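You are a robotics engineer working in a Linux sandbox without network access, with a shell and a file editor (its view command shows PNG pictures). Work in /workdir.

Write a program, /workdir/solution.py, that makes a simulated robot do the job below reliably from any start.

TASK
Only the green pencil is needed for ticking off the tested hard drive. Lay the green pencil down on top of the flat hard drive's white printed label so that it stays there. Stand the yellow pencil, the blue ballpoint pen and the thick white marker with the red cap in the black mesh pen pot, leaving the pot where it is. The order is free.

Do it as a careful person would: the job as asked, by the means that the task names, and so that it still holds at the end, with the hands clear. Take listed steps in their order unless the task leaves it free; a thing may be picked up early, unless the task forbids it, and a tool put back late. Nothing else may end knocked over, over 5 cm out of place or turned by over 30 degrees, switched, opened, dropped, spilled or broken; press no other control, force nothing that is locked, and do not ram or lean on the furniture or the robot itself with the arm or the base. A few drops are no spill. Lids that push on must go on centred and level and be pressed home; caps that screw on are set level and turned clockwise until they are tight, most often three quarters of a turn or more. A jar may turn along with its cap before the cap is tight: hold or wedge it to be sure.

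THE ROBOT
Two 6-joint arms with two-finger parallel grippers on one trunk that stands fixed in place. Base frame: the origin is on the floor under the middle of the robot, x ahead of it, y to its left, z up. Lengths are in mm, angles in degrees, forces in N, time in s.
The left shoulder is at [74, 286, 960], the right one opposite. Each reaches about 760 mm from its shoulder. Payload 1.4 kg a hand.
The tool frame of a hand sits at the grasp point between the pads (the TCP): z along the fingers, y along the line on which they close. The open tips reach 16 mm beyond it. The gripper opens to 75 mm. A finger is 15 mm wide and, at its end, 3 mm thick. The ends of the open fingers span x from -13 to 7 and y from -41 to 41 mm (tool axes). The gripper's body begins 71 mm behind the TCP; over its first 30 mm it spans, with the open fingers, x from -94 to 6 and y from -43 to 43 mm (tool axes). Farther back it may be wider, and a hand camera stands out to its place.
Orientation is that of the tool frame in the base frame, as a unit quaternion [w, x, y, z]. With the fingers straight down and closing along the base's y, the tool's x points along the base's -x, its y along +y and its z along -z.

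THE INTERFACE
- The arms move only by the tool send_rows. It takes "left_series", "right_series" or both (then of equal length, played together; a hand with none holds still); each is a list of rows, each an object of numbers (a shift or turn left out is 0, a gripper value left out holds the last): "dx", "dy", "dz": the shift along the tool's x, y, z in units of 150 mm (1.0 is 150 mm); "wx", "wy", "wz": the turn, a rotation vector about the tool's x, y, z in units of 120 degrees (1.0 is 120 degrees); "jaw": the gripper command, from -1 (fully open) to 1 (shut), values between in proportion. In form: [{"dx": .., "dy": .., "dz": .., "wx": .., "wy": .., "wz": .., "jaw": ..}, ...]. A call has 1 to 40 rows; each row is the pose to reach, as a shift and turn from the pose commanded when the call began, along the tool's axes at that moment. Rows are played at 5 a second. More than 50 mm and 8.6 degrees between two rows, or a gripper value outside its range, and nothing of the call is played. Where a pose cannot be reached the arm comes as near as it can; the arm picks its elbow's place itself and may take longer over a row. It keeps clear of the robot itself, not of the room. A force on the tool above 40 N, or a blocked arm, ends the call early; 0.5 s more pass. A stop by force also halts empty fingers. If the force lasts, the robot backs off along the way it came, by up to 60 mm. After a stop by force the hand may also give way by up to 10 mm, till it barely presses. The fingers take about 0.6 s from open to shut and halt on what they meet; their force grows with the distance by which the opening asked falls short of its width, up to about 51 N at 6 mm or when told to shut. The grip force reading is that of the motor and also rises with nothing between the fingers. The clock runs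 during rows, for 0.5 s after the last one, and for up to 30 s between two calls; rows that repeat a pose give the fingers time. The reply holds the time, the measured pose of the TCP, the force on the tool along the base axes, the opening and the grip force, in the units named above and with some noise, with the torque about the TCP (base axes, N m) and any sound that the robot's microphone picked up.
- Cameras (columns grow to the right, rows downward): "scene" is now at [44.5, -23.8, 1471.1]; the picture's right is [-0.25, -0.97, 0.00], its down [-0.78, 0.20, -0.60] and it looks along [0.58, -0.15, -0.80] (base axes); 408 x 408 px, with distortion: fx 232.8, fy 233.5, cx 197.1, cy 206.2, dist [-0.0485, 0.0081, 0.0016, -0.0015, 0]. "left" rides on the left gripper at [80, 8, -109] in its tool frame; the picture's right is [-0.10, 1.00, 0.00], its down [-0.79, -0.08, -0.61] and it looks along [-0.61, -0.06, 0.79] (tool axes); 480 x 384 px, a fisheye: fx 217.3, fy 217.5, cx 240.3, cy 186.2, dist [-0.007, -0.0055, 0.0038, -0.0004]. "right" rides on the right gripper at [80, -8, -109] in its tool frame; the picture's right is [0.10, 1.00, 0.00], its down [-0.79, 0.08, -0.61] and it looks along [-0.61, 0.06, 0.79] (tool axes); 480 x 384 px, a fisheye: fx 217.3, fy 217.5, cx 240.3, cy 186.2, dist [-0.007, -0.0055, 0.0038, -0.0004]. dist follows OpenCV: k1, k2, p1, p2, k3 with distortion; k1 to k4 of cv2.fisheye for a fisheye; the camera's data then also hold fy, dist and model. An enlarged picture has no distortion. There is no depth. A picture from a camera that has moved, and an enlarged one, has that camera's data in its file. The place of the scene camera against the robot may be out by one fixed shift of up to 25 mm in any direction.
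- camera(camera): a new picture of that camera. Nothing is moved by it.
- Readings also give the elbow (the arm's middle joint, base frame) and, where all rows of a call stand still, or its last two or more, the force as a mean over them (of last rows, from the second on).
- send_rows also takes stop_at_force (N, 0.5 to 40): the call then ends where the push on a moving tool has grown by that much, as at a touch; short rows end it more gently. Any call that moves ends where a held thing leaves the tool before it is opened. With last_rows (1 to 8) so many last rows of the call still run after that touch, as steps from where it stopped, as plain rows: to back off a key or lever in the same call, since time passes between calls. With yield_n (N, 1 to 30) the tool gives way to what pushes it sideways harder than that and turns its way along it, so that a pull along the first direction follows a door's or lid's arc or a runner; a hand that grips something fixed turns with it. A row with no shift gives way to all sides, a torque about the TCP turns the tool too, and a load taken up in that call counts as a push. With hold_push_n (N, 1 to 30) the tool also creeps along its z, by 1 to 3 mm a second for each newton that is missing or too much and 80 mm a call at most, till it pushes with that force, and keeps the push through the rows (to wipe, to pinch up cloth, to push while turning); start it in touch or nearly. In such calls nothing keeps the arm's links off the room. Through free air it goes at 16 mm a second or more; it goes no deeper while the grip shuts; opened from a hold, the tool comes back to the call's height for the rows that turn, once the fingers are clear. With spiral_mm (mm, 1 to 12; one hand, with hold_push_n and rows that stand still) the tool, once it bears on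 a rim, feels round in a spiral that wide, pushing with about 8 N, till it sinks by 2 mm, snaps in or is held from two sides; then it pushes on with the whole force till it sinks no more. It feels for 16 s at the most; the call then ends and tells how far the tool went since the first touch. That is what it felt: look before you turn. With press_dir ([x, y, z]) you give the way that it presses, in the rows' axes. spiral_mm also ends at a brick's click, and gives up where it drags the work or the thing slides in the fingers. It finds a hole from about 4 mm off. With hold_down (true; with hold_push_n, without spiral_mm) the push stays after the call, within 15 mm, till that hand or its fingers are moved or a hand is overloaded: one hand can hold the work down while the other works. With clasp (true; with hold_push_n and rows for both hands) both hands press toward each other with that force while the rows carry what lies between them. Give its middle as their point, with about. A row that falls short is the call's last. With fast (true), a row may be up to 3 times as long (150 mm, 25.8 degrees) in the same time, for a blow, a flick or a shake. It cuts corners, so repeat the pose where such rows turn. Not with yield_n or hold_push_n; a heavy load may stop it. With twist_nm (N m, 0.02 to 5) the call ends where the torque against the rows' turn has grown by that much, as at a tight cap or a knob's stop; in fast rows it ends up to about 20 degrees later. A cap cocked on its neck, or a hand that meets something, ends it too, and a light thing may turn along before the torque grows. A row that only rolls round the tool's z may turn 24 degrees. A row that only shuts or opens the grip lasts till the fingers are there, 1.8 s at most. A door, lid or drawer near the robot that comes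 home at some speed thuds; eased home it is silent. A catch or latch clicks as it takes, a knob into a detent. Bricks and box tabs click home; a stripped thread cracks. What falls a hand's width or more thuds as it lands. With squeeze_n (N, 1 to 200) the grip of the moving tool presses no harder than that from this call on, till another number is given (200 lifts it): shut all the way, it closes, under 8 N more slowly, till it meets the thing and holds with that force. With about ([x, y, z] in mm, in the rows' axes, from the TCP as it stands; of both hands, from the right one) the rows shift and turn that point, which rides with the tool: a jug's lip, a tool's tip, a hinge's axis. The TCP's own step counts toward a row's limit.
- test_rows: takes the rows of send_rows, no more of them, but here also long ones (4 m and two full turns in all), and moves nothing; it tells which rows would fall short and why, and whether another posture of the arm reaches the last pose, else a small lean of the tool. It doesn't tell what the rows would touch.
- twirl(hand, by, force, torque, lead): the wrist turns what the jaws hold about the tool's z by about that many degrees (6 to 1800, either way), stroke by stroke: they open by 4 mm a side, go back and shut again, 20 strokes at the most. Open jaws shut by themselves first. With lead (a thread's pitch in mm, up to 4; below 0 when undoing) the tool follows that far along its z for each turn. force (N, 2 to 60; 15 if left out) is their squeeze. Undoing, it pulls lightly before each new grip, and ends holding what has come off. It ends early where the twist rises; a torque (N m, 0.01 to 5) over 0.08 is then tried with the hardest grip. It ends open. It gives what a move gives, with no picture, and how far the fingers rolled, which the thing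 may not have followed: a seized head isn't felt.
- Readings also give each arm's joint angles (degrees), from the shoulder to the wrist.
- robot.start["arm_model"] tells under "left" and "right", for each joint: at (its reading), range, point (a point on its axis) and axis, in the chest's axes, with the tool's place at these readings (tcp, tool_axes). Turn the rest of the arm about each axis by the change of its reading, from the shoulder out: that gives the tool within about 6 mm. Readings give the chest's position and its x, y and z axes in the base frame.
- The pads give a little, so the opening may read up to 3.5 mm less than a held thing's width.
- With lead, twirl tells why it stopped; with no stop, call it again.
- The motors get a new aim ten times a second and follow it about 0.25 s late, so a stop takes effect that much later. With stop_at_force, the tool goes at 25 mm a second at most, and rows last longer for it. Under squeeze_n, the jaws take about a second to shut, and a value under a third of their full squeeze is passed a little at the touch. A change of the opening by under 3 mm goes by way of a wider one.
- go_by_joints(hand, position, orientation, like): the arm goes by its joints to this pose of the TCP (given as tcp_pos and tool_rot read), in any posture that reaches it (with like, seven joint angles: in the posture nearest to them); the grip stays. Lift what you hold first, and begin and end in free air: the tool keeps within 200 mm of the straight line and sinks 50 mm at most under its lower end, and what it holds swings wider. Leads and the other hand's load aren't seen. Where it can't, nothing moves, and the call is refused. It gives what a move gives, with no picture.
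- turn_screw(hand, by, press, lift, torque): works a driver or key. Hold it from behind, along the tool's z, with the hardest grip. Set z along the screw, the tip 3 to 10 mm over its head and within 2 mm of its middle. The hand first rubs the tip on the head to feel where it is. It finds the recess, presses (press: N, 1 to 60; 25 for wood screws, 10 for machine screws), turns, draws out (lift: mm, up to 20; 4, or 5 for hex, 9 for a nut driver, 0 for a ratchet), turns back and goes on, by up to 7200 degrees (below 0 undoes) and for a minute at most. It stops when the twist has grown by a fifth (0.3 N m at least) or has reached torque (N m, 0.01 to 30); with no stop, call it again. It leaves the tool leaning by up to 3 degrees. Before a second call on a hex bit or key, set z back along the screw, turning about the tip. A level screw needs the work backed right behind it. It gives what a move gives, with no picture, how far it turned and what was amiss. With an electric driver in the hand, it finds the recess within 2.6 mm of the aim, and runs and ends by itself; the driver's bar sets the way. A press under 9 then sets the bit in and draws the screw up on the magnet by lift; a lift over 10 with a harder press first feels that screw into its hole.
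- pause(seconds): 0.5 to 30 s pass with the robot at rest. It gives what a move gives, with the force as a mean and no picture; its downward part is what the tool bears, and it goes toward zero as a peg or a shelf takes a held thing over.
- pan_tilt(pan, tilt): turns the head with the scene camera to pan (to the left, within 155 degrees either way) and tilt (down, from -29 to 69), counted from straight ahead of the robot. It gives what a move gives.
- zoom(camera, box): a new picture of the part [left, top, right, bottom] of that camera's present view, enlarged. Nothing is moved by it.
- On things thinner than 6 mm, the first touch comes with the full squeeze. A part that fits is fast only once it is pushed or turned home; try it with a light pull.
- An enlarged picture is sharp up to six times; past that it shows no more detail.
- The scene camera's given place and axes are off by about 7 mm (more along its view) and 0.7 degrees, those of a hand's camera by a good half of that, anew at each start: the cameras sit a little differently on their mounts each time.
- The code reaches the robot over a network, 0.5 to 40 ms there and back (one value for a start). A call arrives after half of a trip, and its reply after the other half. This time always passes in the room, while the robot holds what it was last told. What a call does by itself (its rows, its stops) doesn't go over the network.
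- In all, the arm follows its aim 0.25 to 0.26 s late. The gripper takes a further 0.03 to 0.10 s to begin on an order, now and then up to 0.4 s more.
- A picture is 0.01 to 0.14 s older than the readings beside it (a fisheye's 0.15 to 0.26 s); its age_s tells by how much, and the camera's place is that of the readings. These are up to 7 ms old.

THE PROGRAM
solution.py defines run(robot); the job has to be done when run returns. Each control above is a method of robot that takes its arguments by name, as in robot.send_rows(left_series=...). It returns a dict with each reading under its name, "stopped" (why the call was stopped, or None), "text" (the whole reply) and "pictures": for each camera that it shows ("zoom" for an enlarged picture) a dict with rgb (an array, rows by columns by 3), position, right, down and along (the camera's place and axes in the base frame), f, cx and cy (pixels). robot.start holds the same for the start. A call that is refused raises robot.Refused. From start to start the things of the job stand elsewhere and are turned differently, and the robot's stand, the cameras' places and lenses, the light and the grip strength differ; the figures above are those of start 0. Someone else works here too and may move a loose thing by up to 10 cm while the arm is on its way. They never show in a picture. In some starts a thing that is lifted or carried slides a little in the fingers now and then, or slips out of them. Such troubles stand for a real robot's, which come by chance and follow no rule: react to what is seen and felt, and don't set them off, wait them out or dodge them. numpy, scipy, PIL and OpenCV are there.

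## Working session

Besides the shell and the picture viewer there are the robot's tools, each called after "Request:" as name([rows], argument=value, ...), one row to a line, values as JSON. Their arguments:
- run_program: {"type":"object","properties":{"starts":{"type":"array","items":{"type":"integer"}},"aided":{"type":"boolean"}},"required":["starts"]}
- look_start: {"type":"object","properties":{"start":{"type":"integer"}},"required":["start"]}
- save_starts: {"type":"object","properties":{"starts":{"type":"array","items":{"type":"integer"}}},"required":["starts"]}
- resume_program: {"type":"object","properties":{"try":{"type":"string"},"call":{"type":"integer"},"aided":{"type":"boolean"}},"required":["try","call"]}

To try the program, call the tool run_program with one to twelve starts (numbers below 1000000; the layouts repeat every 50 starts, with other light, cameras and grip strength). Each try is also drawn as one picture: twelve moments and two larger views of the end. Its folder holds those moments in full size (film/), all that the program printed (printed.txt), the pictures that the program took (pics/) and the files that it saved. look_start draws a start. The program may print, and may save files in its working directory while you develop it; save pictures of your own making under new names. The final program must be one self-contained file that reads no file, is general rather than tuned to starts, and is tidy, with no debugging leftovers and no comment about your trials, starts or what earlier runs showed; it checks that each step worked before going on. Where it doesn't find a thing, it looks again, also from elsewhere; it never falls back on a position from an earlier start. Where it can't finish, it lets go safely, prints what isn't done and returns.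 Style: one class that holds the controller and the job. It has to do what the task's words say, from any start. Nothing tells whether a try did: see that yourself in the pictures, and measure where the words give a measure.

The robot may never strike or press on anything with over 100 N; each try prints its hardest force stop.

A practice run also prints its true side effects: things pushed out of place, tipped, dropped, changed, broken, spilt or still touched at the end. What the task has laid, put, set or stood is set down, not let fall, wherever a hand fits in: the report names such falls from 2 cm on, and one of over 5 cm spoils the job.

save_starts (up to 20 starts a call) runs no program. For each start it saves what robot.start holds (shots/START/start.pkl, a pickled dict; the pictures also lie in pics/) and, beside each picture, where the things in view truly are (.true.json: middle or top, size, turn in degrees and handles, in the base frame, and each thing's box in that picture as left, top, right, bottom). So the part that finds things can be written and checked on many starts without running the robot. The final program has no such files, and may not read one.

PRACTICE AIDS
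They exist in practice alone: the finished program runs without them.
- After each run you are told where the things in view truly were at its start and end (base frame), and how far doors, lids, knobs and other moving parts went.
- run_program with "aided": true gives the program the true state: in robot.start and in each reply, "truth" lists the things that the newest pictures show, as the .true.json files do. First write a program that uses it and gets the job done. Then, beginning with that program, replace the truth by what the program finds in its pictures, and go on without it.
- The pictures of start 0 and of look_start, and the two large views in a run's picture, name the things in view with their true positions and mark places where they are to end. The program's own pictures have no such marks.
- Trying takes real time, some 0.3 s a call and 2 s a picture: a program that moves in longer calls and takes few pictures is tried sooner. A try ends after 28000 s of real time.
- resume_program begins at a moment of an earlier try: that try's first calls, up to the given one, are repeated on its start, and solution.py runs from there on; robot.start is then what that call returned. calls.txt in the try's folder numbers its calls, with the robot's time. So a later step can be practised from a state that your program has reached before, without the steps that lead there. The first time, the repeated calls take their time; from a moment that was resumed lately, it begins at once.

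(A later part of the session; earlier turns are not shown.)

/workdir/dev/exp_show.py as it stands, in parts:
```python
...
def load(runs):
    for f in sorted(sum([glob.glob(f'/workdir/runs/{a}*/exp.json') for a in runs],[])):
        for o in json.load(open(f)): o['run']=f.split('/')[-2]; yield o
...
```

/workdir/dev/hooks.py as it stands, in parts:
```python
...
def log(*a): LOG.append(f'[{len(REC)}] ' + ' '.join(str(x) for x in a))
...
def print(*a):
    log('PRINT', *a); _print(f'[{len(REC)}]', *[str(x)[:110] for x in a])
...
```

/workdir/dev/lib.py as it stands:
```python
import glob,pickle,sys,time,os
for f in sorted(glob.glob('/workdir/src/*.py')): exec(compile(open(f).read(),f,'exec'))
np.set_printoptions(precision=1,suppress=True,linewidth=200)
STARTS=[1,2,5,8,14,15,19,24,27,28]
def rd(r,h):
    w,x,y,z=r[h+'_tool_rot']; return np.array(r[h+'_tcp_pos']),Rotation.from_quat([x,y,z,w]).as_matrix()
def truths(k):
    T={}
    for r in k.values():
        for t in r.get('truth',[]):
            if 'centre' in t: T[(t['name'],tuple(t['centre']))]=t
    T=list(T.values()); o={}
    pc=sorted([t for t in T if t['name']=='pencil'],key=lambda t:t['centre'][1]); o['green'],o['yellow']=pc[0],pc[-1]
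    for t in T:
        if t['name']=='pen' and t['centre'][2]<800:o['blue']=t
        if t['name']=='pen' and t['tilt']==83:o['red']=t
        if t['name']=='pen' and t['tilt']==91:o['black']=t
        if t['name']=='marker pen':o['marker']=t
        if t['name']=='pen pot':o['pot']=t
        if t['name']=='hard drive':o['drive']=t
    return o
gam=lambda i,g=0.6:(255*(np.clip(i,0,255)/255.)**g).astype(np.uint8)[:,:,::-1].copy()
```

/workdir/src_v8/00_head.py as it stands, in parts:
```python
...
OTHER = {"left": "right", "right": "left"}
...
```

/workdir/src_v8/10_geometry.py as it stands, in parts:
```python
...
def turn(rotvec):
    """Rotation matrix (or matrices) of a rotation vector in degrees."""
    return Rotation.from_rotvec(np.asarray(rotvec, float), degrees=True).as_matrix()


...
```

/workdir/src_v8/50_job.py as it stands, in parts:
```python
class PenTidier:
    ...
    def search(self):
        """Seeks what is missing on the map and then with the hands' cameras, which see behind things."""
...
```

```bash
cd /workdir; cat runs/043_start372/log.txt | cut -c1-200 | head -220; ls runs/043_start372 | head -50
```

```text
[15] mount left [ 2.9  1.4 -0.6]
[16] mount right [-2.2 -1.  -4.5]
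[16] survey lift -5 pot [626.7 -22.3 760. ] label 0.92 {'blue': 0.9, 'marker': 0.89, 'yellow': 0.86, 'green': 0.83} 7s
[19]   look left [9.7 8.5 1.1 0.8 0.8 3.3] d [0. 0. 0. 0. 0. 0.]
[22]   look right [ 8.4 -7.4 -3.2  0.7  6.  -3.5] d [0. 0. 0. 0. 0. 0.]
[23] standing red 0.88 22@-16>32@-9 6deg ; black 0.41 20@174>31@174 7deg 
[25] PLAN blue left -1 pitch -20.0 restage skew 0 10s
[28]   look left [11.3  5.4  0.   0.9 -1.   3.3] d [ 1.6 -3.1 -1.1  0.1 -1.7  0. ]
[28]   seen blue 0.90 [ 0.3 -0.   0. ] 0.9
[28]   seen blue 0.90 [-0.4  1.2  0. ] 0.9
[28]   lying blue [608.6  71.4 765. ]
[36] touch [-2.6  0.8  1.9] [0.1 0.9 0.2] F [-4.3, 1.8, 2.1] lag 7.0
[37] grip 11.2 23.8
[41]   look left [11.   7.6 -1.6  1.4 -0.8  3.3] d [-0.3  2.2 -1.6  0.5  0.1  0. ]
[51] touch [ 0.4 -0.4  1. ] [-0.   0.  -0.2] F [-0.4, 0.1, 2.2] lag 8.3
[66] survey lift -5 pot [626.7 -22.3 760. ] label 0.92 {'blue': 0.93, 'marker': 0.89, 'yellow': 0.85, 'green': 0.83} 4s
[66] PLAN blue left 1 pitch 0.0  skew 0 6s
[69]   look left [15.4  5.2 -0.9  2.4 -0.7  2.8] d [ 4.4 -2.5  0.7  1.1  0.2 -0.5]
[69]   seen blue 0.86 [0.4 0.3 0. ] 0.1
[69]   seen blue 0.83 [ 3.4 -0.6  0. ] 1.2
[69]   lying blue [467.2   3.9 765. ]
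[82] touch [ 3.2 -1.5  0.9] [-0.5 -1.1  0.1] F [0.2, -0.7, 2.1] lag 8.5
[83] grip 11.1 22.1
[84]   insertion cost 0.0 gap 15 az -63 tilt 94 way [0.1 0.1 1. ]
[85] STOP stopped in row 5 (left hand): the held thing left the tool; the commanded pose is now the measured one
[85] SOUND heard: thud
[85] PRINT Trying again: the left hand has lost the blue ballpoint pen
[102] survey lift -5 pot [626.7 -22.3 760. ] label 0.92 {'blue': 0.91, 'marker': 0.89, 'yellow': 0.85, 'green': 0.83} 4s
[105]   look left [10.3  7.5  0.8  1.   0.2  3.4] d [-5.   2.3  1.7 -1.5  0.9  0.6]
[108]   look right [ 7.7 -8.5 -4.7  0.5  6.2 -3.4] d [-0.7 -1.  -1.5 -0.2  0.2  0.1]
[109] standing black 0.41 20@174>31@174 7deg ; red 0.85 22@-16>32@-9 6deg 
[111] PLAN blue left 1 pitch 0.0  skew 0 6s
[114]   look left [15.7  4.8 -1.2  1.8 -0.3  2.7] d [ 5.3 -2.7 -2.   0.8 -0.5 -0.7]
[114]   seen blue 0.88 [ 0.3 -0.2  0. ] 0.3
[114]   seen blue 0.87 [ 2.3 -0.6  0. ] 0.1
[114]   lying blue [466.7  -3.4 765. ]
[129] touch [ 4.9 -2.1  4. ] [-1.  -1.4  0.1] F [0.7, -1.0, 3.7] lag 9.7
[130] grip 10.9 24.7
[131]   insertion cost 0.0 gap 16 az -63 tilt 94 way [0.1 0.1 1. ]
[136]   look right [ 10.9  17.6 -17.2   0.    5.4  -5.4] d [  3.3  26.  -12.5  -0.5  -0.8  -2. ]
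[137] VIEW REJECTED [ 458.4 -320.7 1060.9] [  0.1 -15.2   0. ]
[139]   look right [10.  -2.6  0.4  2.5  7.3 -2.4] d [ -1.  -20.1  17.6   2.5   2.    3.1]
[142]   look right [ 9.3 -8.3 -8.9  0.5  4.5 -2.9] d [-0.6 -5.8 -9.3 -2.  -2.8 -0.6]
[143] held blue 0.78 [0.79, 0.83, 0.71] shift [-5.8 -8.   1. ] 4.3deg 
[143]   insertion cost 0.8 gap 15 az -63 tilt 93 way [0.1 0.1 1. ]
[161] touch [-0.   0.1  0.2] [-0.1 -0.5 -0.1] F [-1.3, 0.6, 2.5] lag 8.4
[161]   release blue 4@30>26@42 13deg 
[177] survey lift -5 pot [626.7 -22.3 760. ] label 0.92 {'marker': 0.89, 'yellow': 0.85, 'green': 0.83} 4s
[180]   look left [9.9 8.4 0.5 0.9 0.8 3.2] d [-5.8  3.6  1.7 -0.9  1.2  0.5]
[183]   look right [ 8.1 -8.4 -4.6  0.5  6.  -3.5] d [-1.3 -0.   4.3 -0.   1.4 -0.5]
[184] standing black 0.41 20@174>31@174 7deg ; red 0.72 22@-16>32@-9 6deg ; blue 0.74 4@51>28@45 14deg 
[186] PLAN marker left -1 pitch 0.0 restage skew 0 8s
[189]   look left [12.9  5.8  0.5  2.  -0.3  2.8] d [ 3.  -2.6  0.   1.1 -1.1 -0.4]
[189]   seen marker 0.85 [-0.7 -0.7  0. ] -1.5
[189]   lying marker [478.4 310.1 769. ]
[200] touch [0.1 0.3 0.8] [-0.2 -0.2 -0. ] F [-0.6, -0.7, 3.8] lag 6.9
[201] grip 16.1 25.7
[205]   look left [11.2  6.5  1.7  1.4 -1.6  2.9] d [-1.7  0.6  1.1 -0.6 -1.3  0.1]
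[214] touch [-2.2  1.6  2.1] [ 0.5  0.7 -0.1] F [-6.9, 5.3, 1.6] lag 5.7
[229] survey lift -5 pot [626.7 -22.3 760. ] label 0.92 {'marker': 0.94, 'yellow': 0.86, 'green': 0.83} 4s
[229] PLAN marker right -1 pitch 0.0  skew 0 4s
[232]   look right [ 19.3 -13.9  -1.2   0.2   5.4  -3.9] d [11.2 -5.5  3.4 -0.3 -0.5 -0.4]
[232]   seen marker 0.87 [-0.1 -2.8  0. ] -0.8
[232]   lying marker [469.8   3.6 769. ]
[241] touch [-2.5 -1.2  3.7] [-0.2  0.6  0.2] F [-1.6, -0.9, 2.1] lag 4.9
[242] grip 19.5 25.6
[243]   insertion cost 0.0 gap 10 az 56 tilt 91 way [-0. -0.  1.]
[248]   look left [ 8.3  9.4 -0.1  0.7  1.4  2.9] d [-2.9  3.  -1.7 -0.7  3.  -0. ]
[251]   look left [ 7.8  4.7  2.1  0.5 -0.6  3.3] d [-0.5 -4.7  2.2 -0.3 -2.   0.4]
[252] held marker 0.55 [0.53, 0.27, 0.69] shift [ -2.8  15.4 -19.7] 5.3deg 
[252]   insertion cost 3.8 gap 12 az 50 tilt 96 way [-0. -0.  1.]
[272] touch [ 0.5  0.7 -1.1] [ 0.1 -1.  -0. ] F [-2.4, 0.4, 1.0] lag 2.1
[272]   release marker 18@-88>20@-93 2deg 
[288] survey lift -5 pot [626.7 -22.3 760. ] label 0.92 {'yellow': 0.85, 'green': 0.83} 4s
[291]   look left [ 9.4  7.8  1.   0.9 -0.1  3.5] d [ 1.6  3.  -1.1  0.4  0.5  0.2]
[294]   look right [ 7.  -9.1 -4.3  0.4  6.  -3.5] d [-12.3   4.8  -3.1   0.2   0.6   0.4]
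[295] standing black 0.41 20@174>31@174 7deg ; red 0.54 22@-16>32@-9 6deg ; blue 0.63 4@51>28@45 14deg ; marker 0.51 24@-76>19@-77 3deg 
[297] PLAN yellow left -1 pitch 0.0 restage skew 0 6s
[300]   look left [11.6  5.4  1.2  1.9 -1.3  2.8] d [ 2.3 -2.3  0.2  1.  -1.2 -0.7]
[300]   seen yellow 0.93 [-1.6 -0.   0. ] -0.3
[300]   seen yellow 0.94 [0.2 1.3 0. ] -0.2
[300]   lying yellow [534.2 126.3 763.8]
[310] touch [-0.1  0.5  1.5] [-0.3  0.   0.2] F [-3.5, -0.2, 2.3] lag 7.8
[311] grip 6.1 41.2
[315]   look left [11.5  7.   2.6  1.  -0.6  2.6] d [-0.1  1.6  1.4 -0.9  0.7 -0.2]
[326] touch [ 3.  -1.3  1.4] [ 0.2 -0.5 -0.1] F [-0.3, 1.3, 2.8] lag 8.2
[341] survey lift -5 pot [626.7 -22.3 760. ] label 0.92 {'yellow': 0.91, 'green': 0.83} 4s
[341] PLAN yellow left 1 pitch 0.0  skew 0 3s
[344]   look left [14.9  5.7  2.1  1.8 -0.4  3.1] d [ 3.3 -1.3 -0.6  0.8  0.2  0.5]
[344]   seen yellow 0.77 [1.8 0.2 0. ] 0.4
[344]   seen yellow 0.75 [ 3.2 -0.4  0. ] 0.3
[344]   lying yellow [532.5 146.  763.8]
[355] touch [ 1.  -0.7  3.9] [-0.2 -0.2 -0.1] F [-2.9, 1.0, 2.0] lag 8.8
[356] grip 6.6 45.2
[357]   insertion cost 0.0 gap 19 az -70 tilt 96 way [-0.   0.1  1. ]
[360] VIEW REJECTED [  49.4   -0.  1468.6] [ 6.7 -5.2  0. ]
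[362]   look right [ 11.9  -9.7 -11.4  -0.3   3.   -2.3] d [ 4.9 -0.6 -7.1 -0.7 -3.   1.2]
[363] VIEW REJECTED [ 252.3  -11.8 1097. ] [ 7.3 -5.6  0. ]
[365]   look right [ 6.6 -2.4 -0.7  2.3  6.6 -2.8] d [-5.2  7.2 10.7  2.6  3.6 -0.5]
[366] VIEW REJECTED [ 406.3 -362.1 1120.5] [ 6.5 -2.8  0. ]
[368]   look right [ 5.1 -3.2 -1.5  1.4  8.2 -2.5] d [-1.6 -0.8 -0.7 -0.9  1.6  0.2]
[371]   look right [ 13.7 -10.  -11.   -0.5   2.2  -2.5] d [ 8.6 -6.8 -9.6 -1.9 -5.9  0.1]
[372] VIEW REJECTED [ 259.7   51.6 1082.2] [ 7.6 -6.1  0. ]
[374]   look right [ 6.4 -6.3 -4.4  0.6  5.5 -3.5] d [-7.3  3.6  6.6  1.2  3.3 -1. ]
[375] VIEW REJECTED [ 360.2 -213.2 1158.5] [ 7.7 -4.   0. ]
[375] PRINT Trying again: the pot does not show where it was
[376] grip 6.8 21.1
[394] survey lift -5 pot [633.  -27.9 760. ] label 0.92 {'green': 0.83} 4s
[397]   look right [ 7.8 -8.1 -4.6  0.6  6.2 -3.5] d [ 1.4 -1.7 -0.1 -0.1  0.7 -0. ]
[400]   look right [ 9.2 -8.  -8.8  0.7  5.3 -3.1] d [ 1.4  0.1 -4.2  0.1 -0.9  0.4]
[401] standing black 0.41 20@174>31@174 7deg ; red 0.53 21@-19>33@-17 7deg ; blue 0.58 4@51>28@45 14deg ; marker 0.59 22@-90>21@-85 1deg 
[402]   insertion cost 0.0 gap 19 az -70 tilt 96 way [-0.   0.1  1. ]
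[407]   look right [ 6.4 -5.3 -1.3  2.2  6.6 -3.1] d [-2.8  2.6  7.5  1.4  1.3  0. ]
[410]   look right [ 17.2 -13.4 -11.4  -0.8   1.3  -2. ] d [ 10.7  -8.1 -10.2  -3.   -5.3   1.1]
[411] held yellow 0.76 [0.85, 0.79, 0.58] shift [  9.  -46.9  16. ] 34.7deg 
[411]   insertion cost 5.2 gap 18 az -41 tilt 61 way [-0.   0.1  1. ]
[416]   look right [ 6.6 -2.2 -3.   2.3  6.5 -2.8] d [-10.6  11.3   8.4   3.1   5.2  -0.8]
[419]   look right [ 8.  -1.7 -1.3  2.9  7.1 -2.5] d [1.4 0.5 1.8 0.6 0.6 0.3]
[420] held yellow 0.76 [0.73, 0.73, 0.73] shift [ 3.1  1.1 -8.8] 1.5deg 
[420]   insertion cost 4.5 gap 24 az -42 tilt 62 way [-0.   0.1  1. ]
[425]   look right [ 6.7 -6.6 -5.   1.   5.8 -3.3] d [-1.3 -4.9 -3.8 -1.8 -1.3 -0.8]
[428]   look right [ 8.6 -3.4 -1.6  2.2  7.3 -2.3] d [1.9 3.2 3.4 1.2 1.5 1. ]
[429] held yellow 0.71 [0.72, 0.71, 0.75] shift [-3.   1.2  2. ] 1.4deg 
[429]   insertion cost 1.6 gap 21 az -41 tilt 62 way [-0.   0.1  1. ]
[434]   look right [ 7.5 -5.7 -1.7  2.1  6.8 -3.1] d [-1.1 -2.3 -0.2 -0.1 -0.6 -0.8]
[437]   look right [  8.7  -7.2 -10.6   1.2   5.5  -2.5] d [ 1.2 -1.5 -8.9 -0.8 -1.3  0.6]
[438] held yellow 0.75 [0.7, 0.76, 0.74] shift [0.8 1.2 2.9] 0.3deg 
[438]   insertion cost 1.9 gap 23 az -42 tilt 62 way [-0.   0.1  1. ]
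[443]   look right [ 7.3 -3.3 -1.3  1.9  6.8 -2.9] d [-1.4  3.9  9.3  0.7  1.3 -0.4]
[446]   look right [ 7.2 -7.  -5.7  0.9  5.6 -3.2] d [-0.2 -3.7 -4.4 -0.9 -1.2 -0.2]
[447] held yellow 0.75 [0.71, 0.78, 0.71] shift [-0.3 -0.4 -0.8] 0.2deg 
[447] PRINT Trying again: no way to stand the yellow pencil in the pot
[448] grip 6.8 21.1
[466] survey lift -5 pot [633.  -27.9 760. ] label 0.92 {'green': 0.83} 4s
[470]   look left [11.7  7.9  4.  -0.3 -2.1  2.3] d [-3.2  2.2  2.  -2.2 -1.7 -0.8]
[481] touch [ 2.1 -1.1  3.9] [ 0.3 -0.7  0. ] F [-0.8, 2.2, 2.5] lag 5.9
[496] survey lift -5 pot [633.  -27.9 760. ] label 0.92 {'yellow': 0.88, 'green': 0.83} 4s
[496] PLAN yellow left 1 pitch 20.0  skew 0 2s
[499]   look left [12.5  8.3  3.9  0.2 -1.7  2.6] d [ 0.8  0.4 -0.1  0.5  0.5  0.3]
[499]   seen yellow 0.91 [-0.9 -1.4  0. ] 0.0
[499]   seen yellow 0.92 [ 3.  -0.2  0. ] 0.0
[499]   lying yellow [541.1 139.6 763.8]
[509] touch [-0.5 -0.2  0.6] [0.  0.2 0.1] F [-0.5, -0.4, 2.3] lag 7.3
[510] grip 7.0 26.6
[511]   insertion cost 0.0 gap 19 az -70 tilt 76 way [-0.   0.1  1. ]
[516]   look right [ 6.2 -6.2 -2.9  1.8  6.6 -3. ] d [-0.9  0.9  2.8  0.9  1.   0.2]
[519]   look right [ 8.1 -7.4 -8.6  0.4  4.4 -2.9] d [ 1.9 -1.2 -5.6 -1.5 -2.2  0.1]
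[520] held yellow 0.78 [0.78, 0.79, 0.83] shift [-5.4 -8.4 -9.7] 4.3deg 
[520]   insertion cost 1.9 gap 23 az -64 tilt 77 way [-0.   0.1  1. ]
[540] touch [ 1.2 -0.5 -2.7] [-0.5 -0.6  0. ] F [-2.8, 1.2, 1.8] lag 10.8
[540]   release yellow 16@100>26@105 6deg 
[556] survey lift -5 pot [633.  -27.9 760. ] label 0.92 {'green': 0.83} 4s
[559]   look left [9.2 7.6 0.5 0.6 0.4 3.4] d [-3.3 -0.6 -3.4  0.4  2.1  0.8]
[562]   look right [ 7.2 -8.2 -4.5  0.5  6.1 -3.5] d [-0.9 -0.9  4.1  0.2  1.7 -0.6]
[563] standing black 0.41 20@174>31@174 7deg ; red 0.63 21@-19>33@-17 7deg ; blue 0.56 4@51>28@45 14deg ; marker 0.50 22@-90>21@-85 1deg ; yellow 0.76 19@90>33@110 10deg 
[565] PLAN green right 1 pitch 10.0  skew 0 1s
[568]   look right [ 11.4 -10.    0.7  -0.6   3.4  -4.7] d [ 4.2 -1.7  5.2 -1.1 -2.8 -1.2]
[568]   seen green 0.87 [1.9 3.  0. ] -0.1
[568]   seen green 0.88 [ 3.7 -1.3  0. ] -0.2
[568]   lying green [ 487.2 -196.6  763.8]
[577] touch [-1.3 -0.8  1.2] [0.1 0.5 0.1] F [-0.1, 0.1, 2.1] lag 5.1
[578] grip 6.1 46.6
[583]   look right [17.2 -4.1 -0.3  1.3  5.  -3.9] d [ 5.8  5.9 -1.   1.9  1.6  0.8]
[583]   seen label -0.30 [0.5 0.2 0. ] 0.39
[599] touch [4.  0.1 1.9] [-0.1 -1.5 -0.1] F [-2.9, 0.4, 2.4] lag 9.5
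[614] survey lift -5 pot [633.  -27.9 760. ] label 0.62 {'green': 0.87} 4s
[614] PRINT Done.
calls.txt
dbg_023_pot.jpg
dbg_028_look.jpg
dbg_041_look.jpg
dbg_069_look.jpg
dbg_109_pot.jpg
dbg_114_look.jpg
dbg_143_held.jpg
dbg_184_pot.jpg
dbg_189_look.jpg
dbg_205_look.jpg
dbg_232_look.jpg
dbg_252_held.jpg
dbg_295_pot.jpg
dbg_300_look.jpg
dbg_315_look.jpg
dbg_344_look.jpg
dbg_401_pot.jpg
dbg_411_held.jpg
dbg_420_held.jpg
dbg_429_held.jpg
dbg_438_held.jpg
dbg_447_held.jpg
dbg_470_look.jpg
dbg_499_look.jpg
dbg_520_held.jpg
dbg_563_pot.jpg
dbg_568_look.jpg
dbg_583_look.jpg
film
film.png
log.txt
pics
printed.txt
rec.pkl
solution.py
```

View /workdir/runs/043_start372/film.png

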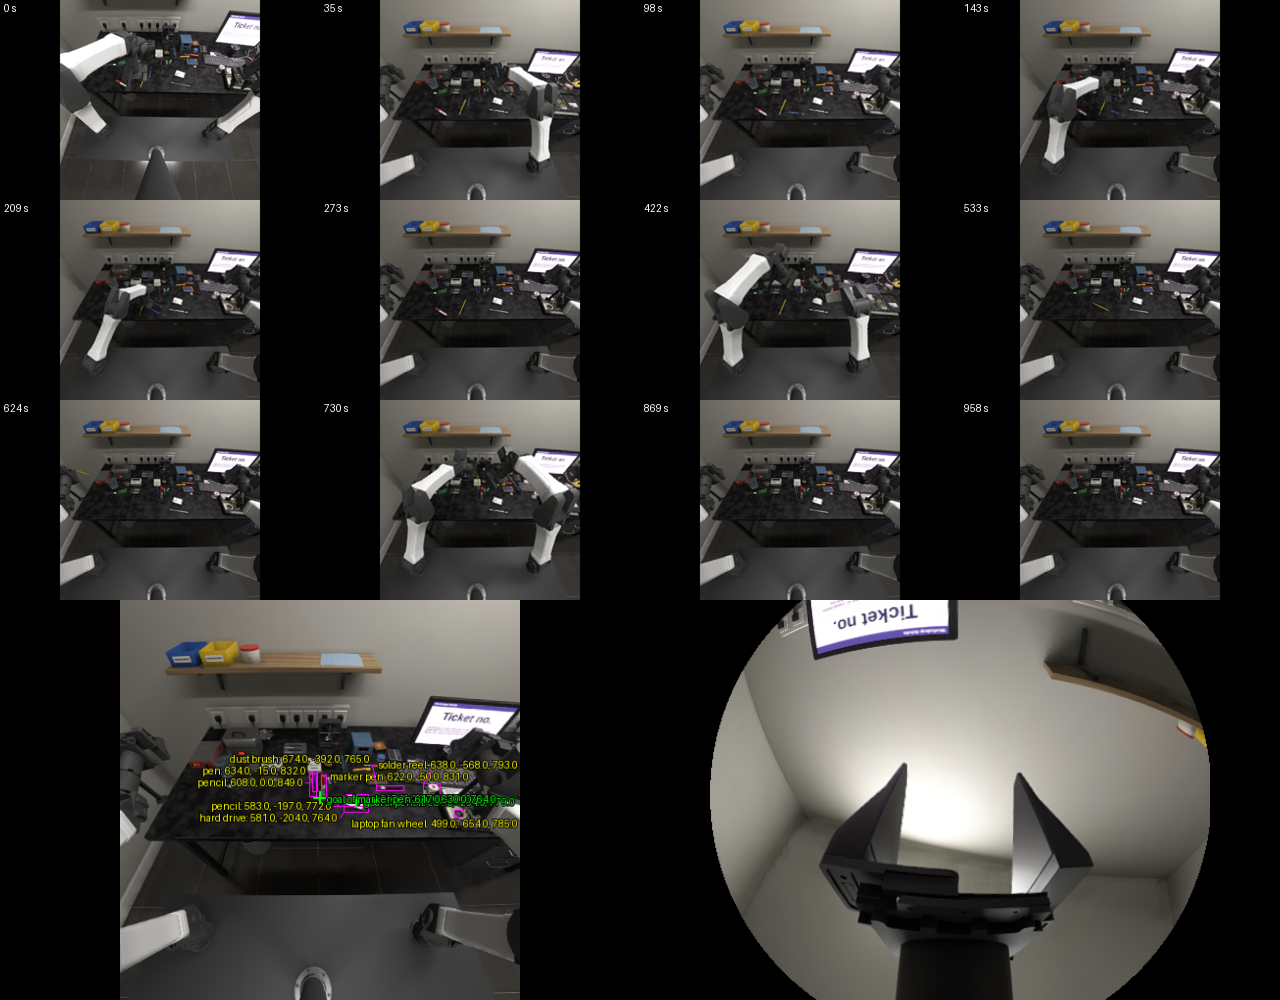

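```bash
cd /workdir; cat dev/trace.py; python dev/trace.py runs/043_start372 354 361; sed -n 354,362p runs/043_start372/calls.txt | cut -c1-250; cat dev/hooks.py
```

```text
exec(open('dev/lib.py').read())
start,REC=pickle.load(open(f'runs/{sys.argv[1]}/rec.pkl','rb')); a,b=int(sys.argv[2]),int(sys.argv[3])
aim={h:rd(start,h) for h in OTHER}
for i,(n,kw,r) in enumerate(REC,1):
    if n=='send_rows':
        h='left' if 'left_series' in kw else 'right'; row=kw[h+'_series'][-1]; p,R=aim[h]
        d=R@np.array([row[k] for k in('dx','dy','dz')])*150; aim[h]=(p+d,R@turn(np.array([row[k] for k in('wx','wy','wz')])*120))
        if r['stopped']: aim[h]=rd(r,h)
        if a<=i<=b: print(i,h[0],len(kw[h+'_series']),'cmd',d,'at',rd(r,h)[0],'lag',rd(r,h)[0]-aim[h][0],'dq',inverse(h,*rd(r,h))[0]-inverse(h,*aim[h])[0],'F',r[h+'_force'],'w',r[h+'_gripper_width'],r['stopped'] or '')
    elif a<=i<=b and len(sys.argv)>4:
        print(i,n,[(t['name'],t['centre'],t['tilt']) for t in r.get('truth',[]) if 'centre' in t and t['centre'][2]>800 and 'pen' in t['name']])
354 559.3 s send_rows
355 560.2 s send_rows
356 562.4 s send_rows
357 564.8 s send_rows
358 573.1 s send_rows
359 574.0 s send_rows
360 574.0 s zoom
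361 579.1 s send_rows
362 579.1 s camera


# ---- development hooks (not part of the final program)
import pickle, time, traceback
np.set_printoptions(precision=1, suppress=True, linewidth=200)
LOG = []; REC = []; CNT = [0]
def log(*a): LOG.append(f'[{len(REC)}] ' + ' '.join(str(x) for x in a))
class Recorder:
    def __init__(s, robot): s._r = robot; s.start = robot.start; s.Refused = robot.Refused; s.truth = robot.start.get('truth', [])
    def __getattr__(s, n):
        def f(**kw):
            r = getattr(s._r, n)(**kw); REC.append((n, kw, r)); s.truth = r.get('truth', s.truth)
            if r.get('stopped'): log('STOP', r['stopped'][:200])
            for l in r.get('text', '').split('\n'):
                if 'sound' in l or 'heard' in l: log('SOUND', l[:150])
            return r
        return f
def near_truth(j, name, p):
    T = [t for t in j.robot.truth if t['name'] == name and 'centre' in t]
    return min(T, key=lambda t: np.linalg.norm(np.array(t['centre']) - p)) if T else None
NAME = dict(marker='marker pen', blue='pen', red='pen', black='pen', yellow='pencil', green='pencil')
def rel_err(j, kind, pen):
    pot = near_truth(j, 'pen pot', j.pot)
    if pot is None: return ''
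    off = np.array(pot['centre']) - j.pot - 49 * UP; t = near_truth(j, NAME[kind], pen['centre'] + off)
    return '' if t is None else f"err {(pen['centre'] + off - t['centre']).round().astype(int)}"
def draw(j, views, pens, tag):
    ims = []
    for v in views:
        im = (255 * (v['rgb'].clip(0, 255) / 255.) ** .7).astype(np.uint8)[:, :, ::-1].copy()
        for k, p in pens.items():
            for q in project(v, pen_axis(k, p, 12)): cv2.circle(im, tuple(np.clip(q, -999, 999).astype(int).tolist()), 1, (255, 0, 255), -1)
        if j.pot is not None:
            for r, z in POT_RINGS:
                for q in project(v, j.pot * [1, 1, 0] + z * UP + r * level(np.arange(0, 360, 20.))): cv2.circle(im, tuple(np.clip(q, -999, 999).astype(int).tolist()), 1, (0, 255, 255), -1)
        ims.append(cv2.resize(im, (int(im.shape[1] * 408 / im.shape[0]), 408)))
    CNT[0] += 1; cv2.imwrite(f'dbg_{len(REC):03d}_{tag}.jpg', np.hstack(ims))
def safe(f):
    def g(*a, **k):
        try: f(*a, **k)
        except Exception: log('HOOK', traceback.format_exc()[-200:])
    return g
def hook(name, after):
    after = safe(after)
    f = getattr(PenTidier, name)
    def g(s, *a, **k):
        t0 = time.process_time(); r = f(s, *a, **k); after(s, r, time.process_time() - t0, *a, **k); return r
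    setattr(PenTidier, name, g)
def fhook(name, after):
    after = safe(after)
    f = globals()[name]
    def g(*a, **k):
        r = f(*a, **k); after(r, *a, **k); return r
    globals()[name] = g
PREV = {}
def h_look(s, r, dt, hand):
    if r is None: log('LOOK FAILED', hand, s.pose(hand)[0]); return
    e = np.r_[s.error[hand][0], rotvec(s.error[hand][1])]; log('  look', hand, e, 'd', e - PREV.get(hand, e)); PREV[hand] = e
    r['hidden'] = 1
    if s.pose(hand)[0][2] < 900: draw(s, [r], s.lying, 'look')
hook('look', h_look)
hook('watch', lambda s, r, dt, hand, *a: r is None and log('WATCH FAILED', hand))
hook('survey', lambda s, r, dt: log('survey', f'lift {s.scene_lift:.0f} pot', s.pot, 'label', s.label and round(s.label['score'], 2), {k: round(float(p['score']), 2) for k, p in s.lying.items()}, f'{dt:.0f}s'))
hook('measure_mount', lambda s, r, dt, hand: log('mount', hand, s.mount[hand]))
hook('check_lying_pen', lambda s, r, dt, view, kind: log('  lying', kind, s.lying[kind]['centre']))
hook('plan', lambda s, r, dt, kind: log('NO PLAN', kind) if r is None else log('PLAN', kind, r['hand'], r['end'], 'pitch', np.degrees(np.arcsin(r['direction'][2] * r['end'])).round(), 'restage' if r['spots'] else '', 'skew', r['skew'], f'{dt:.0f}s'))
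def h_touch(s, r, dt, hand, goal, hs, *a):
    log('touch', s.pose(hand)[0] - goal[0], rotvec(s.pose(hand)[1] @ goal[1].T), 'F', s.now[hand + '_force'], f'lag {s.reading(hand)[0][2] - s.aim[hand][0][2]:.1f}')
    if s.held[hand] and s.pose(hand)[0][2] > 850:
        k = s.held[hand]['kind']; p = s.held_pen(hand); log('  release', k, slot(s, p), rel_err(s, k, p))
def slot(s, p):
    a, b = (on_plane(p['centre'], p['direction'], z) - s.pot for z in (POT_FLOOR, POT_RIM))
    return f"{np.linalg.norm(a[:2]):.0f}@{bearing(a):.0f}>{np.linalg.norm(b[:2]):.0f}@{bearing(b):.0f} {np.degrees(np.arccos(abs(p['direction'][2]))):.0f}deg"
hook('touch_down', h_touch)
hook('set_opening', lambda s, r, dt, hand, o: o == 0 and log('grip', s.opening(hand), s.now[hand + '_grip_force']))
VIEWS = []
hook('pot_views', lambda s, r, dt, *a: VIEWS.__setitem__(slice(None), r))
def h_pens(s, r, dt):
    log('standing', '; '.join(f"{k} {p['score']:.2f} {slot(s, p)} {rel_err(s, k, p)}" for k, p in s.standing.items()))
    draw(s, VIEWS, s.standing, 'pot')
hook('check_pot', h_pens)
J = []
def h_held(r, views, kind, pen, *a):
    if r is None: log('HELD NOT SEEN', kind, len(views)); draw(J[0], views, {kind: pen}, 'unseen'); return
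    log('held', kind, f"{r['score']:.2f}", [round(float(pen_score([v], kind, r['centre'], r['direction'])), 2) for v in views], 'shift', r['centre'] - pen['centre'], f"{np.degrees(np.arccos(min(1, r['direction'] @ pen['direction']))):.1f}deg", rel_err(J[0], kind, r)); draw(J[0], views, {kind: r}, 'held')
fhook('find_held_pen', h_held)
fhook('aimed_at_pot', lambda r, view, pot: r or log('VIEW REJECTED', view['position'], find_pot([view])[0] - pot))
_settle = settle_lying_pen
def h_settle(r, view, kind, centre, heading):
    if 'hidden' in view and centre[2] < 770: log('  seen', kind, f"{r['score']:.2f}", r['centre'] - centre, f"{bearing(r['direction']) - heading:.1f}")
fhook('settle_lying_pen', h_settle)
fhook('settle_label', lambda r, view, centre, heading: 'hidden' in view and log('  seen label', f"{r['score']:.2f}", r['centre'] - centre, sample(colours(view)['white'], project(view, drive_points(r, DRIVE_TOP))).mean().round(2)))
def h_ins(s, r, dt, grip, slots, obstacles, seen=None):
    if s.held[grip['hand']] is not None:
        gap = s.clearance(grip['hand'], *r[1], hand_balls(2 * PENS[grip['kind']]['radius'] + 6), obstacles)
        log('  insertion', f'cost {r[0]:.1f} gap {gap:.0f} az {bearing(r[1][1][:, 2]):.0f} tilt {np.degrees(np.arccos(-r[1][1][2, 2])):.0f} way {r[2]}')
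hook('best_insertion', h_ins)
_print = print
def print(*a):
    log('PRINT', *a); _print(f'[{len(REC)}]', *[str(x)[:110] for x in a])
def run(robot):
    j = PenTidier(Recorder(robot)); J.append(j)
    try: j.work()
    except Exception:
        log(traceback.format_exc()); _print(traceback.format_exc()[-400:])
    open('log.txt', 'w').write('\n'.join(LOG) + '\n')
    pickle.dump((robot.start, REC), open('rec.pkl', 'wb'))Traceback (most recent call last):
  File "/workdir/dev/trace.py", line 2, in <module>
    start,REC=pickle.load(open(f'runs/{sys.argv[1]}/rec.pkl','rb')); a,b=int(sys.argv[2]),int(sys.argv[3])
                          ~~~~^^^^^^^^^^^^^^^^^^^^^^^^^^^^^^^^^^^^
FileNotFoundError: [Errno 2] No such file or directory: 'runs/runs/043_start372/rec.pkl'
```

```bash
cd /workdir; python dev/trace.py 043_start372 354 361; cat > /tmp/path.py <<'E'
exec(open('dev/lib.py').read())
start,REC=pickle.load(open(f'runs/{sys.argv[1]}/rec.pkl','rb')); N=int(sys.argv[2])
aim={h:rd(start,h) for h in OTHER}
pot=np.array([float(v) for v in sys.argv[3:5]]+[760])
for i,(n,kw,r) in enumerate(REC,1):
    if n=='send_rows':
        h='left' if 'left_series' in kw else 'right'; p,R=aim[h]
        for row in kw[h+'_series']:
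            d=R@np.array([row[k] for k in('dx','dy','dz')])*150; a=(p+d,R@turn(np.array([row[k] for k in('wx','wy','wz')])*120))
            if i==N:
                e=np.array([15,5.7,2.]); tip=a[0]+e+a[1]@np.array([157,0,12]); tip2=a[0]+e+a[1]@np.array([-157,0,12])
                print(a[0]+e,'x axis',(a[1][:,0]*100),'tip',tip,np.linalg.norm((tip-pot)[:2]).round(),'| tip2',tip2,np.linalg.norm((tip2-pot)[:2]).round())
        aim[h]=a
        if r['stopped']: aim[h]=rd(r,h)
E
python /tmp/path.py 043_start372 358 626.7 -22.3
```

```text
354 l 2 cmd [ 0.   0.  -2.5] at [551.7 200.4 777.6] lag [ 1.8 -0.7 12.4] dq [-0.2 -1.1 -0.7  1.4  0.3 -0.1] F [0.0, -0.8, 3.9] w 24.0 
355 l 2 cmd [-0.  -0.   3.8] at [551.6 200.2 777.8] lag [ 1.7 -0.9  8.8] dq [-0.2 -0.9 -0.5  0.8  0.3 -0.1] F [-2.9, 1.0, 2.0] w 24.0 
356 l 3 cmd [0. 0. 0.] at [551.6 200.2 777.3] lag [ 1.7 -0.9  8.3] dq [-0.1 -0.8 -0.4  0.7  0.1  0.1] F [0.4, -0.1, 1.8] w 6.6 
357 l 9 cmd [ 0. -0. 85.] at [547.5 201.  846.7] lag [-2.4 -0.1 -7.3] dq [-0.1  0.6  0.6 -0.3  0.1  0.1] F [8.0, -0.6, -1.1] w 6.6 
358 l 36 cmd [  39.9 -177.5  245.9] at [ 592.3   22.6 1091.8] lag [ 2.5 -1.  -8.1] dq [-0.1  0.8 -0.1  0.4  0.4 -0.3] F [3.6, -0.7, -0.1] w 6.8 
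359 l 2 cmd [-2.2  0.1 -6.9] at [ 590.    23.  1087.3] lag [ 2.4 -0.7 -5.7] dq [-0.1  0.5 -0.5  1.4  0.4 -0.1] F [4.0, -1.6, -1.0] w 6.8 
361 r 19 cmd [-87.9 462.7 -88.4] at [ 378.4   11.3 1082.8] lag [-2.2 -0.6 -1.6] dq [-0.1 -0.8  1.3 -0.7  1.  -0.6] F [-1.5, -4.7, -3.5] w 75.0 
[574.  200.6 863.2] x axis [-55.1 -83.4   3.2] tip [488.6  68.5 856.4] 165.0 | tip2 [661.7 330.3 846.3] 354.0
[583.6 193.8 871.8] x axis [-56.8 -82.3   2. ] tip [496.1  63.2 863.1] 156.0 | tip2 [674.6 321.4 856.9] 347.0
[592.9 186.8 881.3] x axis [-58.6 -81.1   0.6] tip [503.4  57.7 870.6] 147.0 | tip2 [687.3 312.3 868.8] 340.0
[601.9 179.8 891.5] x axis [-60.3 -79.8  -1. ] tip [510.4  52.3 878.5] 138.0 | tip2 [699.6 302.9 881.7] 333.0
[610.5 172.7 902.4] x axis [-61.9 -78.5  -2.8] tip [517.   47.  886.8] 130.0 | tip2 [711.3 293.5 895.6] 327.0
[619.4 164.9 915.2] x axis [-63.6 -77.   -5. ] tip [523.8  41.1 896.6] 121.0 | tip2 [723.6 282.9 912.2] 320.0
[627.7 157.  928.9] x axis [-65.2 -75.4  -7.4] tip [530.1  35.3 906.9] 112.0 | tip2 [735.  272.2 930. ] 314.0
[635.2 149.1 943.4] x axis [-66.7 -73.8 -10. ] tip [536.   29.6 917.6] 105.0 | tip2 [745.4 261.4 949. ] 308.0
[642.  141.3 958.5] x axis [-68.  -72.2 -12.8] tip [541.2  24.  928.8] 97.0 | tip2 [754.8 250.7 969. ] 302.0
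[648.5 132.8 975.9] x axis [-69.2 -70.3 -16.2] tip [546.4  18.  941.5] 90.0 | tip2 [763.7 238.8 992.3] 295.0
[653.5 125.1 992.3] x axis [-70.1 -68.6 -19.4] tip [550.5  12.6 953.3] 84.0 | tip2 [ 770.6  228.2 1014.3] 289.0
[ 657.9  116.8 1008. ] x axis [-71.1 -66.4 -23.1] tip [553.6   7.4 963.8] 79.0 | tip2 [ 776.9  215.8 1036.4] 282.0
[ 661.   108.9 1018.8] x axis [-72.4 -63.5 -26.9] tip [554.9   3.6 969.3] 76.0 | tip2 [ 782.3  203.  1053.7] 274.0
[ 663.4  100.7 1026.3] x axis [-73.8 -59.9 -31.1] tip [555.3   0.5 970.7] 75.0 | tip2 [ 787.1  188.7 1068.3] 265.0
[ 665.2   92.3 1032.8] x axis [-74.8 -55.9 -35.8] tip [555.6  -2.  970.4] 74.0 | tip2 [ 790.6  173.5 1082.7] 255.0
[ 666.2   85.  1038.7] x axis [-75.2 -52.2 -40.2] tip [556.1  -4.  969.8] 73.0 | tip2 [ 792.2  160.  1096.2] 246.0
[ 666.7   77.9 1044.7] x axis [-75.  -48.6 -44.9] tip [556.9  -5.9 969. ] 72.0 | tip2 [ 792.3  146.8 1110. ] 237.0
[ 666.6   71.  1050.7] x axis [-74.2 -45.  -49.7] tip [558.   -7.6 968.1] 70.0 | tip2 [ 790.9  133.8 1124.1] 227.0
[ 665.9   64.3 1056.7] x axis [-72.8 -41.5 -54.6] tip [559.4  -9.1 967. ] 69.0 | tip2 [ 788.   121.3 1138.3] 216.0
[ 664.6   57.1 1063.4] x axis [-70.5 -37.8 -60. ] tip [561.4 -10.8 965.8] 66.0 | tip2 [ 782.9  107.8 1154.1] 203.0
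[ 663.1   51.6 1068.7] x axis [-68.2 -34.9 -64.3] tip [563.4 -12.1 964.8] 64.0 | tip2 [ 777.6   97.4 1166.6] 193.0
[ 660.8   45.6 1074.6] x axis [-65.  -31.7 -69. ] tip [565.9 -13.5 963.7] 61.0 | tip2 [ 770.1   86.2 1180.5] 180.0
[ 658.1   39.9 1080.4] x axis [-61.2 -28.8 -73.6] tip [568.9 -14.9 962.8] 58.0 | tip2 [ 761.2   75.5 1194. ] 166.0
[ 654.9   34.5 1086. ] x axis [-57.  -26.1 -77.9] tip [572.1 -16.4 962.1] 55.0 | tip2 [ 751.    65.6 1206.8] 152.0
[ 651.8   30.5 1090.4] x axis [-52.7 -23.9 -81.5] tip [575.4 -17.2 961.2] 52.0 | tip2 [ 741.    57.9 1217.2] 140.0
[ 648.3   27.6 1093.8] x axis [-47.9 -21.9 -85. ] tip [579.3 -17.1 959.6] 48.0 | tip2 [ 729.6   51.7 1226.5] 127.0
[ 644.4   26.8 1095.7] x axis [-42.4 -20.1 -88.3] tip [583.7 -15.3 956.7] 44.0 | tip2 [ 716.8   47.9 1234. ] 114.0
[ 640.2   26.7 1097.1] x axis [-36.7 -18.6 -91.2] tip [588.1 -13.2 953.9] 40.0 | tip2 [ 703.3   45.2 1240.2] 102.0
[ 635.5   26.7 1098.3] x axis [-30.7 -17.2 -93.6] tip [592.5 -11.1 951.6] 36.0 | tip2 [ 688.9   42.8 1245.5] 90.0
[ 630.7   26.9 1099.3] x axis [-24.9 -16.  -95.5] tip [596.5  -9.1 949.8] 33.0 | tip2 [ 674.6   41.  1249.8] 79.0
[ 625.8   27.2 1100.1] x axis [-19.3 -15.  -97. ] tip [600.2  -7.4 948.6] 30.0 | tip2 [ 660.8   39.7 1253.1] 71.0
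[ 620.7   27.6 1100.7] x axis [-13.6 -14.1 -98.1] tip [603.7  -5.7 947.8] 28.0 | tip2 [ 646.3   38.6 1255.7] 64.0
[ 615.2   28.1 1101.3] x axis [ -7.7 -13.4 -98.8] tip [607.1  -4.1 947.3] 27.0 | tip2 [ 631.4   37.8 1257.6] 60.0
[ 609.7   28.7 1101.7] x axis [ -2.1 -12.7 -99.2] tip [610.1  -2.6 947.3] 26.0 | tip2 [ 616.8   37.4 1258.7] 60.0
[ 604.8   29.3 1101.9] x axis [  2.7 -12.3 -99.2] tip [612.5  -1.3 947.7] 25.0 | tip2 [ 604.    37.2 1259.2] 64.0
[ 604.8   29.3 1101.9] x axis [  2.7 -12.3 -99.2] tip [612.5  -1.3 947.7] 25.0 | tip2 [ 604.    37.2 1259.2] 64.0
```

View /workdir/runs/043_start372/dbg_411_held.jpg

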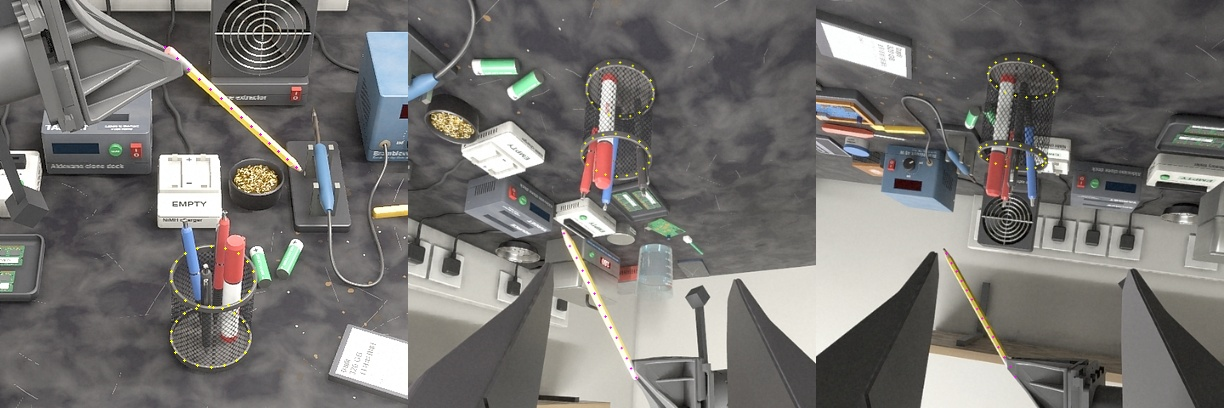

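```bash
cd /workdir; python - <<'E'
import glob,re
rows=[]
for f in sorted(glob.glob('runs/*/log.txt')):
    n=int(f.split('/')[1][:3])
    if n<15: continue
    L=open(f).read().split('\n'); plan=None; grip=None; first=False; touch=None
    for l in L:
        if 'PLAN' in l: plan=l
        if ' touch ' in l: touch=l
        if ' grip ' in l and plan: grip=l; first=True; t=touch
        m=re.search(r'held (\w+) .*shift \[(.*?)\] ([\d.]+)deg',l)
        if m and first:
            first=False; rows.append((f.split('/')[1],m[1],float(m[3]),plan,grip,m[2],t))
import collections
for k in ('yellow','blue','marker'):
    v=[r[2] for r in rows if r[1]==k]; print(k,len(v),'>10:',sum(x>10 for x in v),'>20:',sum(x>20 for x in v))
for r in rows:
    if r[2]>10: print(r[0],r[1],r[2],r[3][:50],r[4],r[5],r[6][:40])
E
```

```text
yellow 92 >10: 5 >20: 4
blue 90 >10: 0 >20: 0
marker 89 >10: 0 >20: 0
015_start27 yellow 28.5 [233] PLAN yellow left 1 pitch 10.0  1s [249] grip 6.8 31.1  30.9 -35.7  -0.5 [248] touch [-0.7 -0.4 -4.5] [0.1 0.1 0.
029_start209 yellow 15.0 [175] PLAN yellow left 1 pitch 0.0  3s [190] grip 6.8 44.8  -5.7 -21.9   9.2 [189] touch [ 0.2 -0.4 -1. ] [-0.2 -0.2 
042_start313 yellow 28.4 [210] PLAN yellow left 1 pitch 0.0  skew 0 3s [225] grip 6.7 36.4  18.8 -34.6   5.1 [224] touch [-0.   1.  -1.7] [-0.   0.1 
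042_start334 yellow 34.9 [478] PLAN yellow left 1 pitch 0.0  skew 0 1s [495] grip 6.9 26.7  28.5 -28.9   4.4 [494] touch [ 0.6 -0.2 -7.3] [0.2 0.1 0.
043_start372 yellow 34.7 [341] PLAN yellow left 1 pitch 0.0  skew 0 3s [376] grip 6.8 21.1   9.  -46.9  16.  [355] touch [ 1.  -0.7  3.9] [-0.2 -0.2 
```

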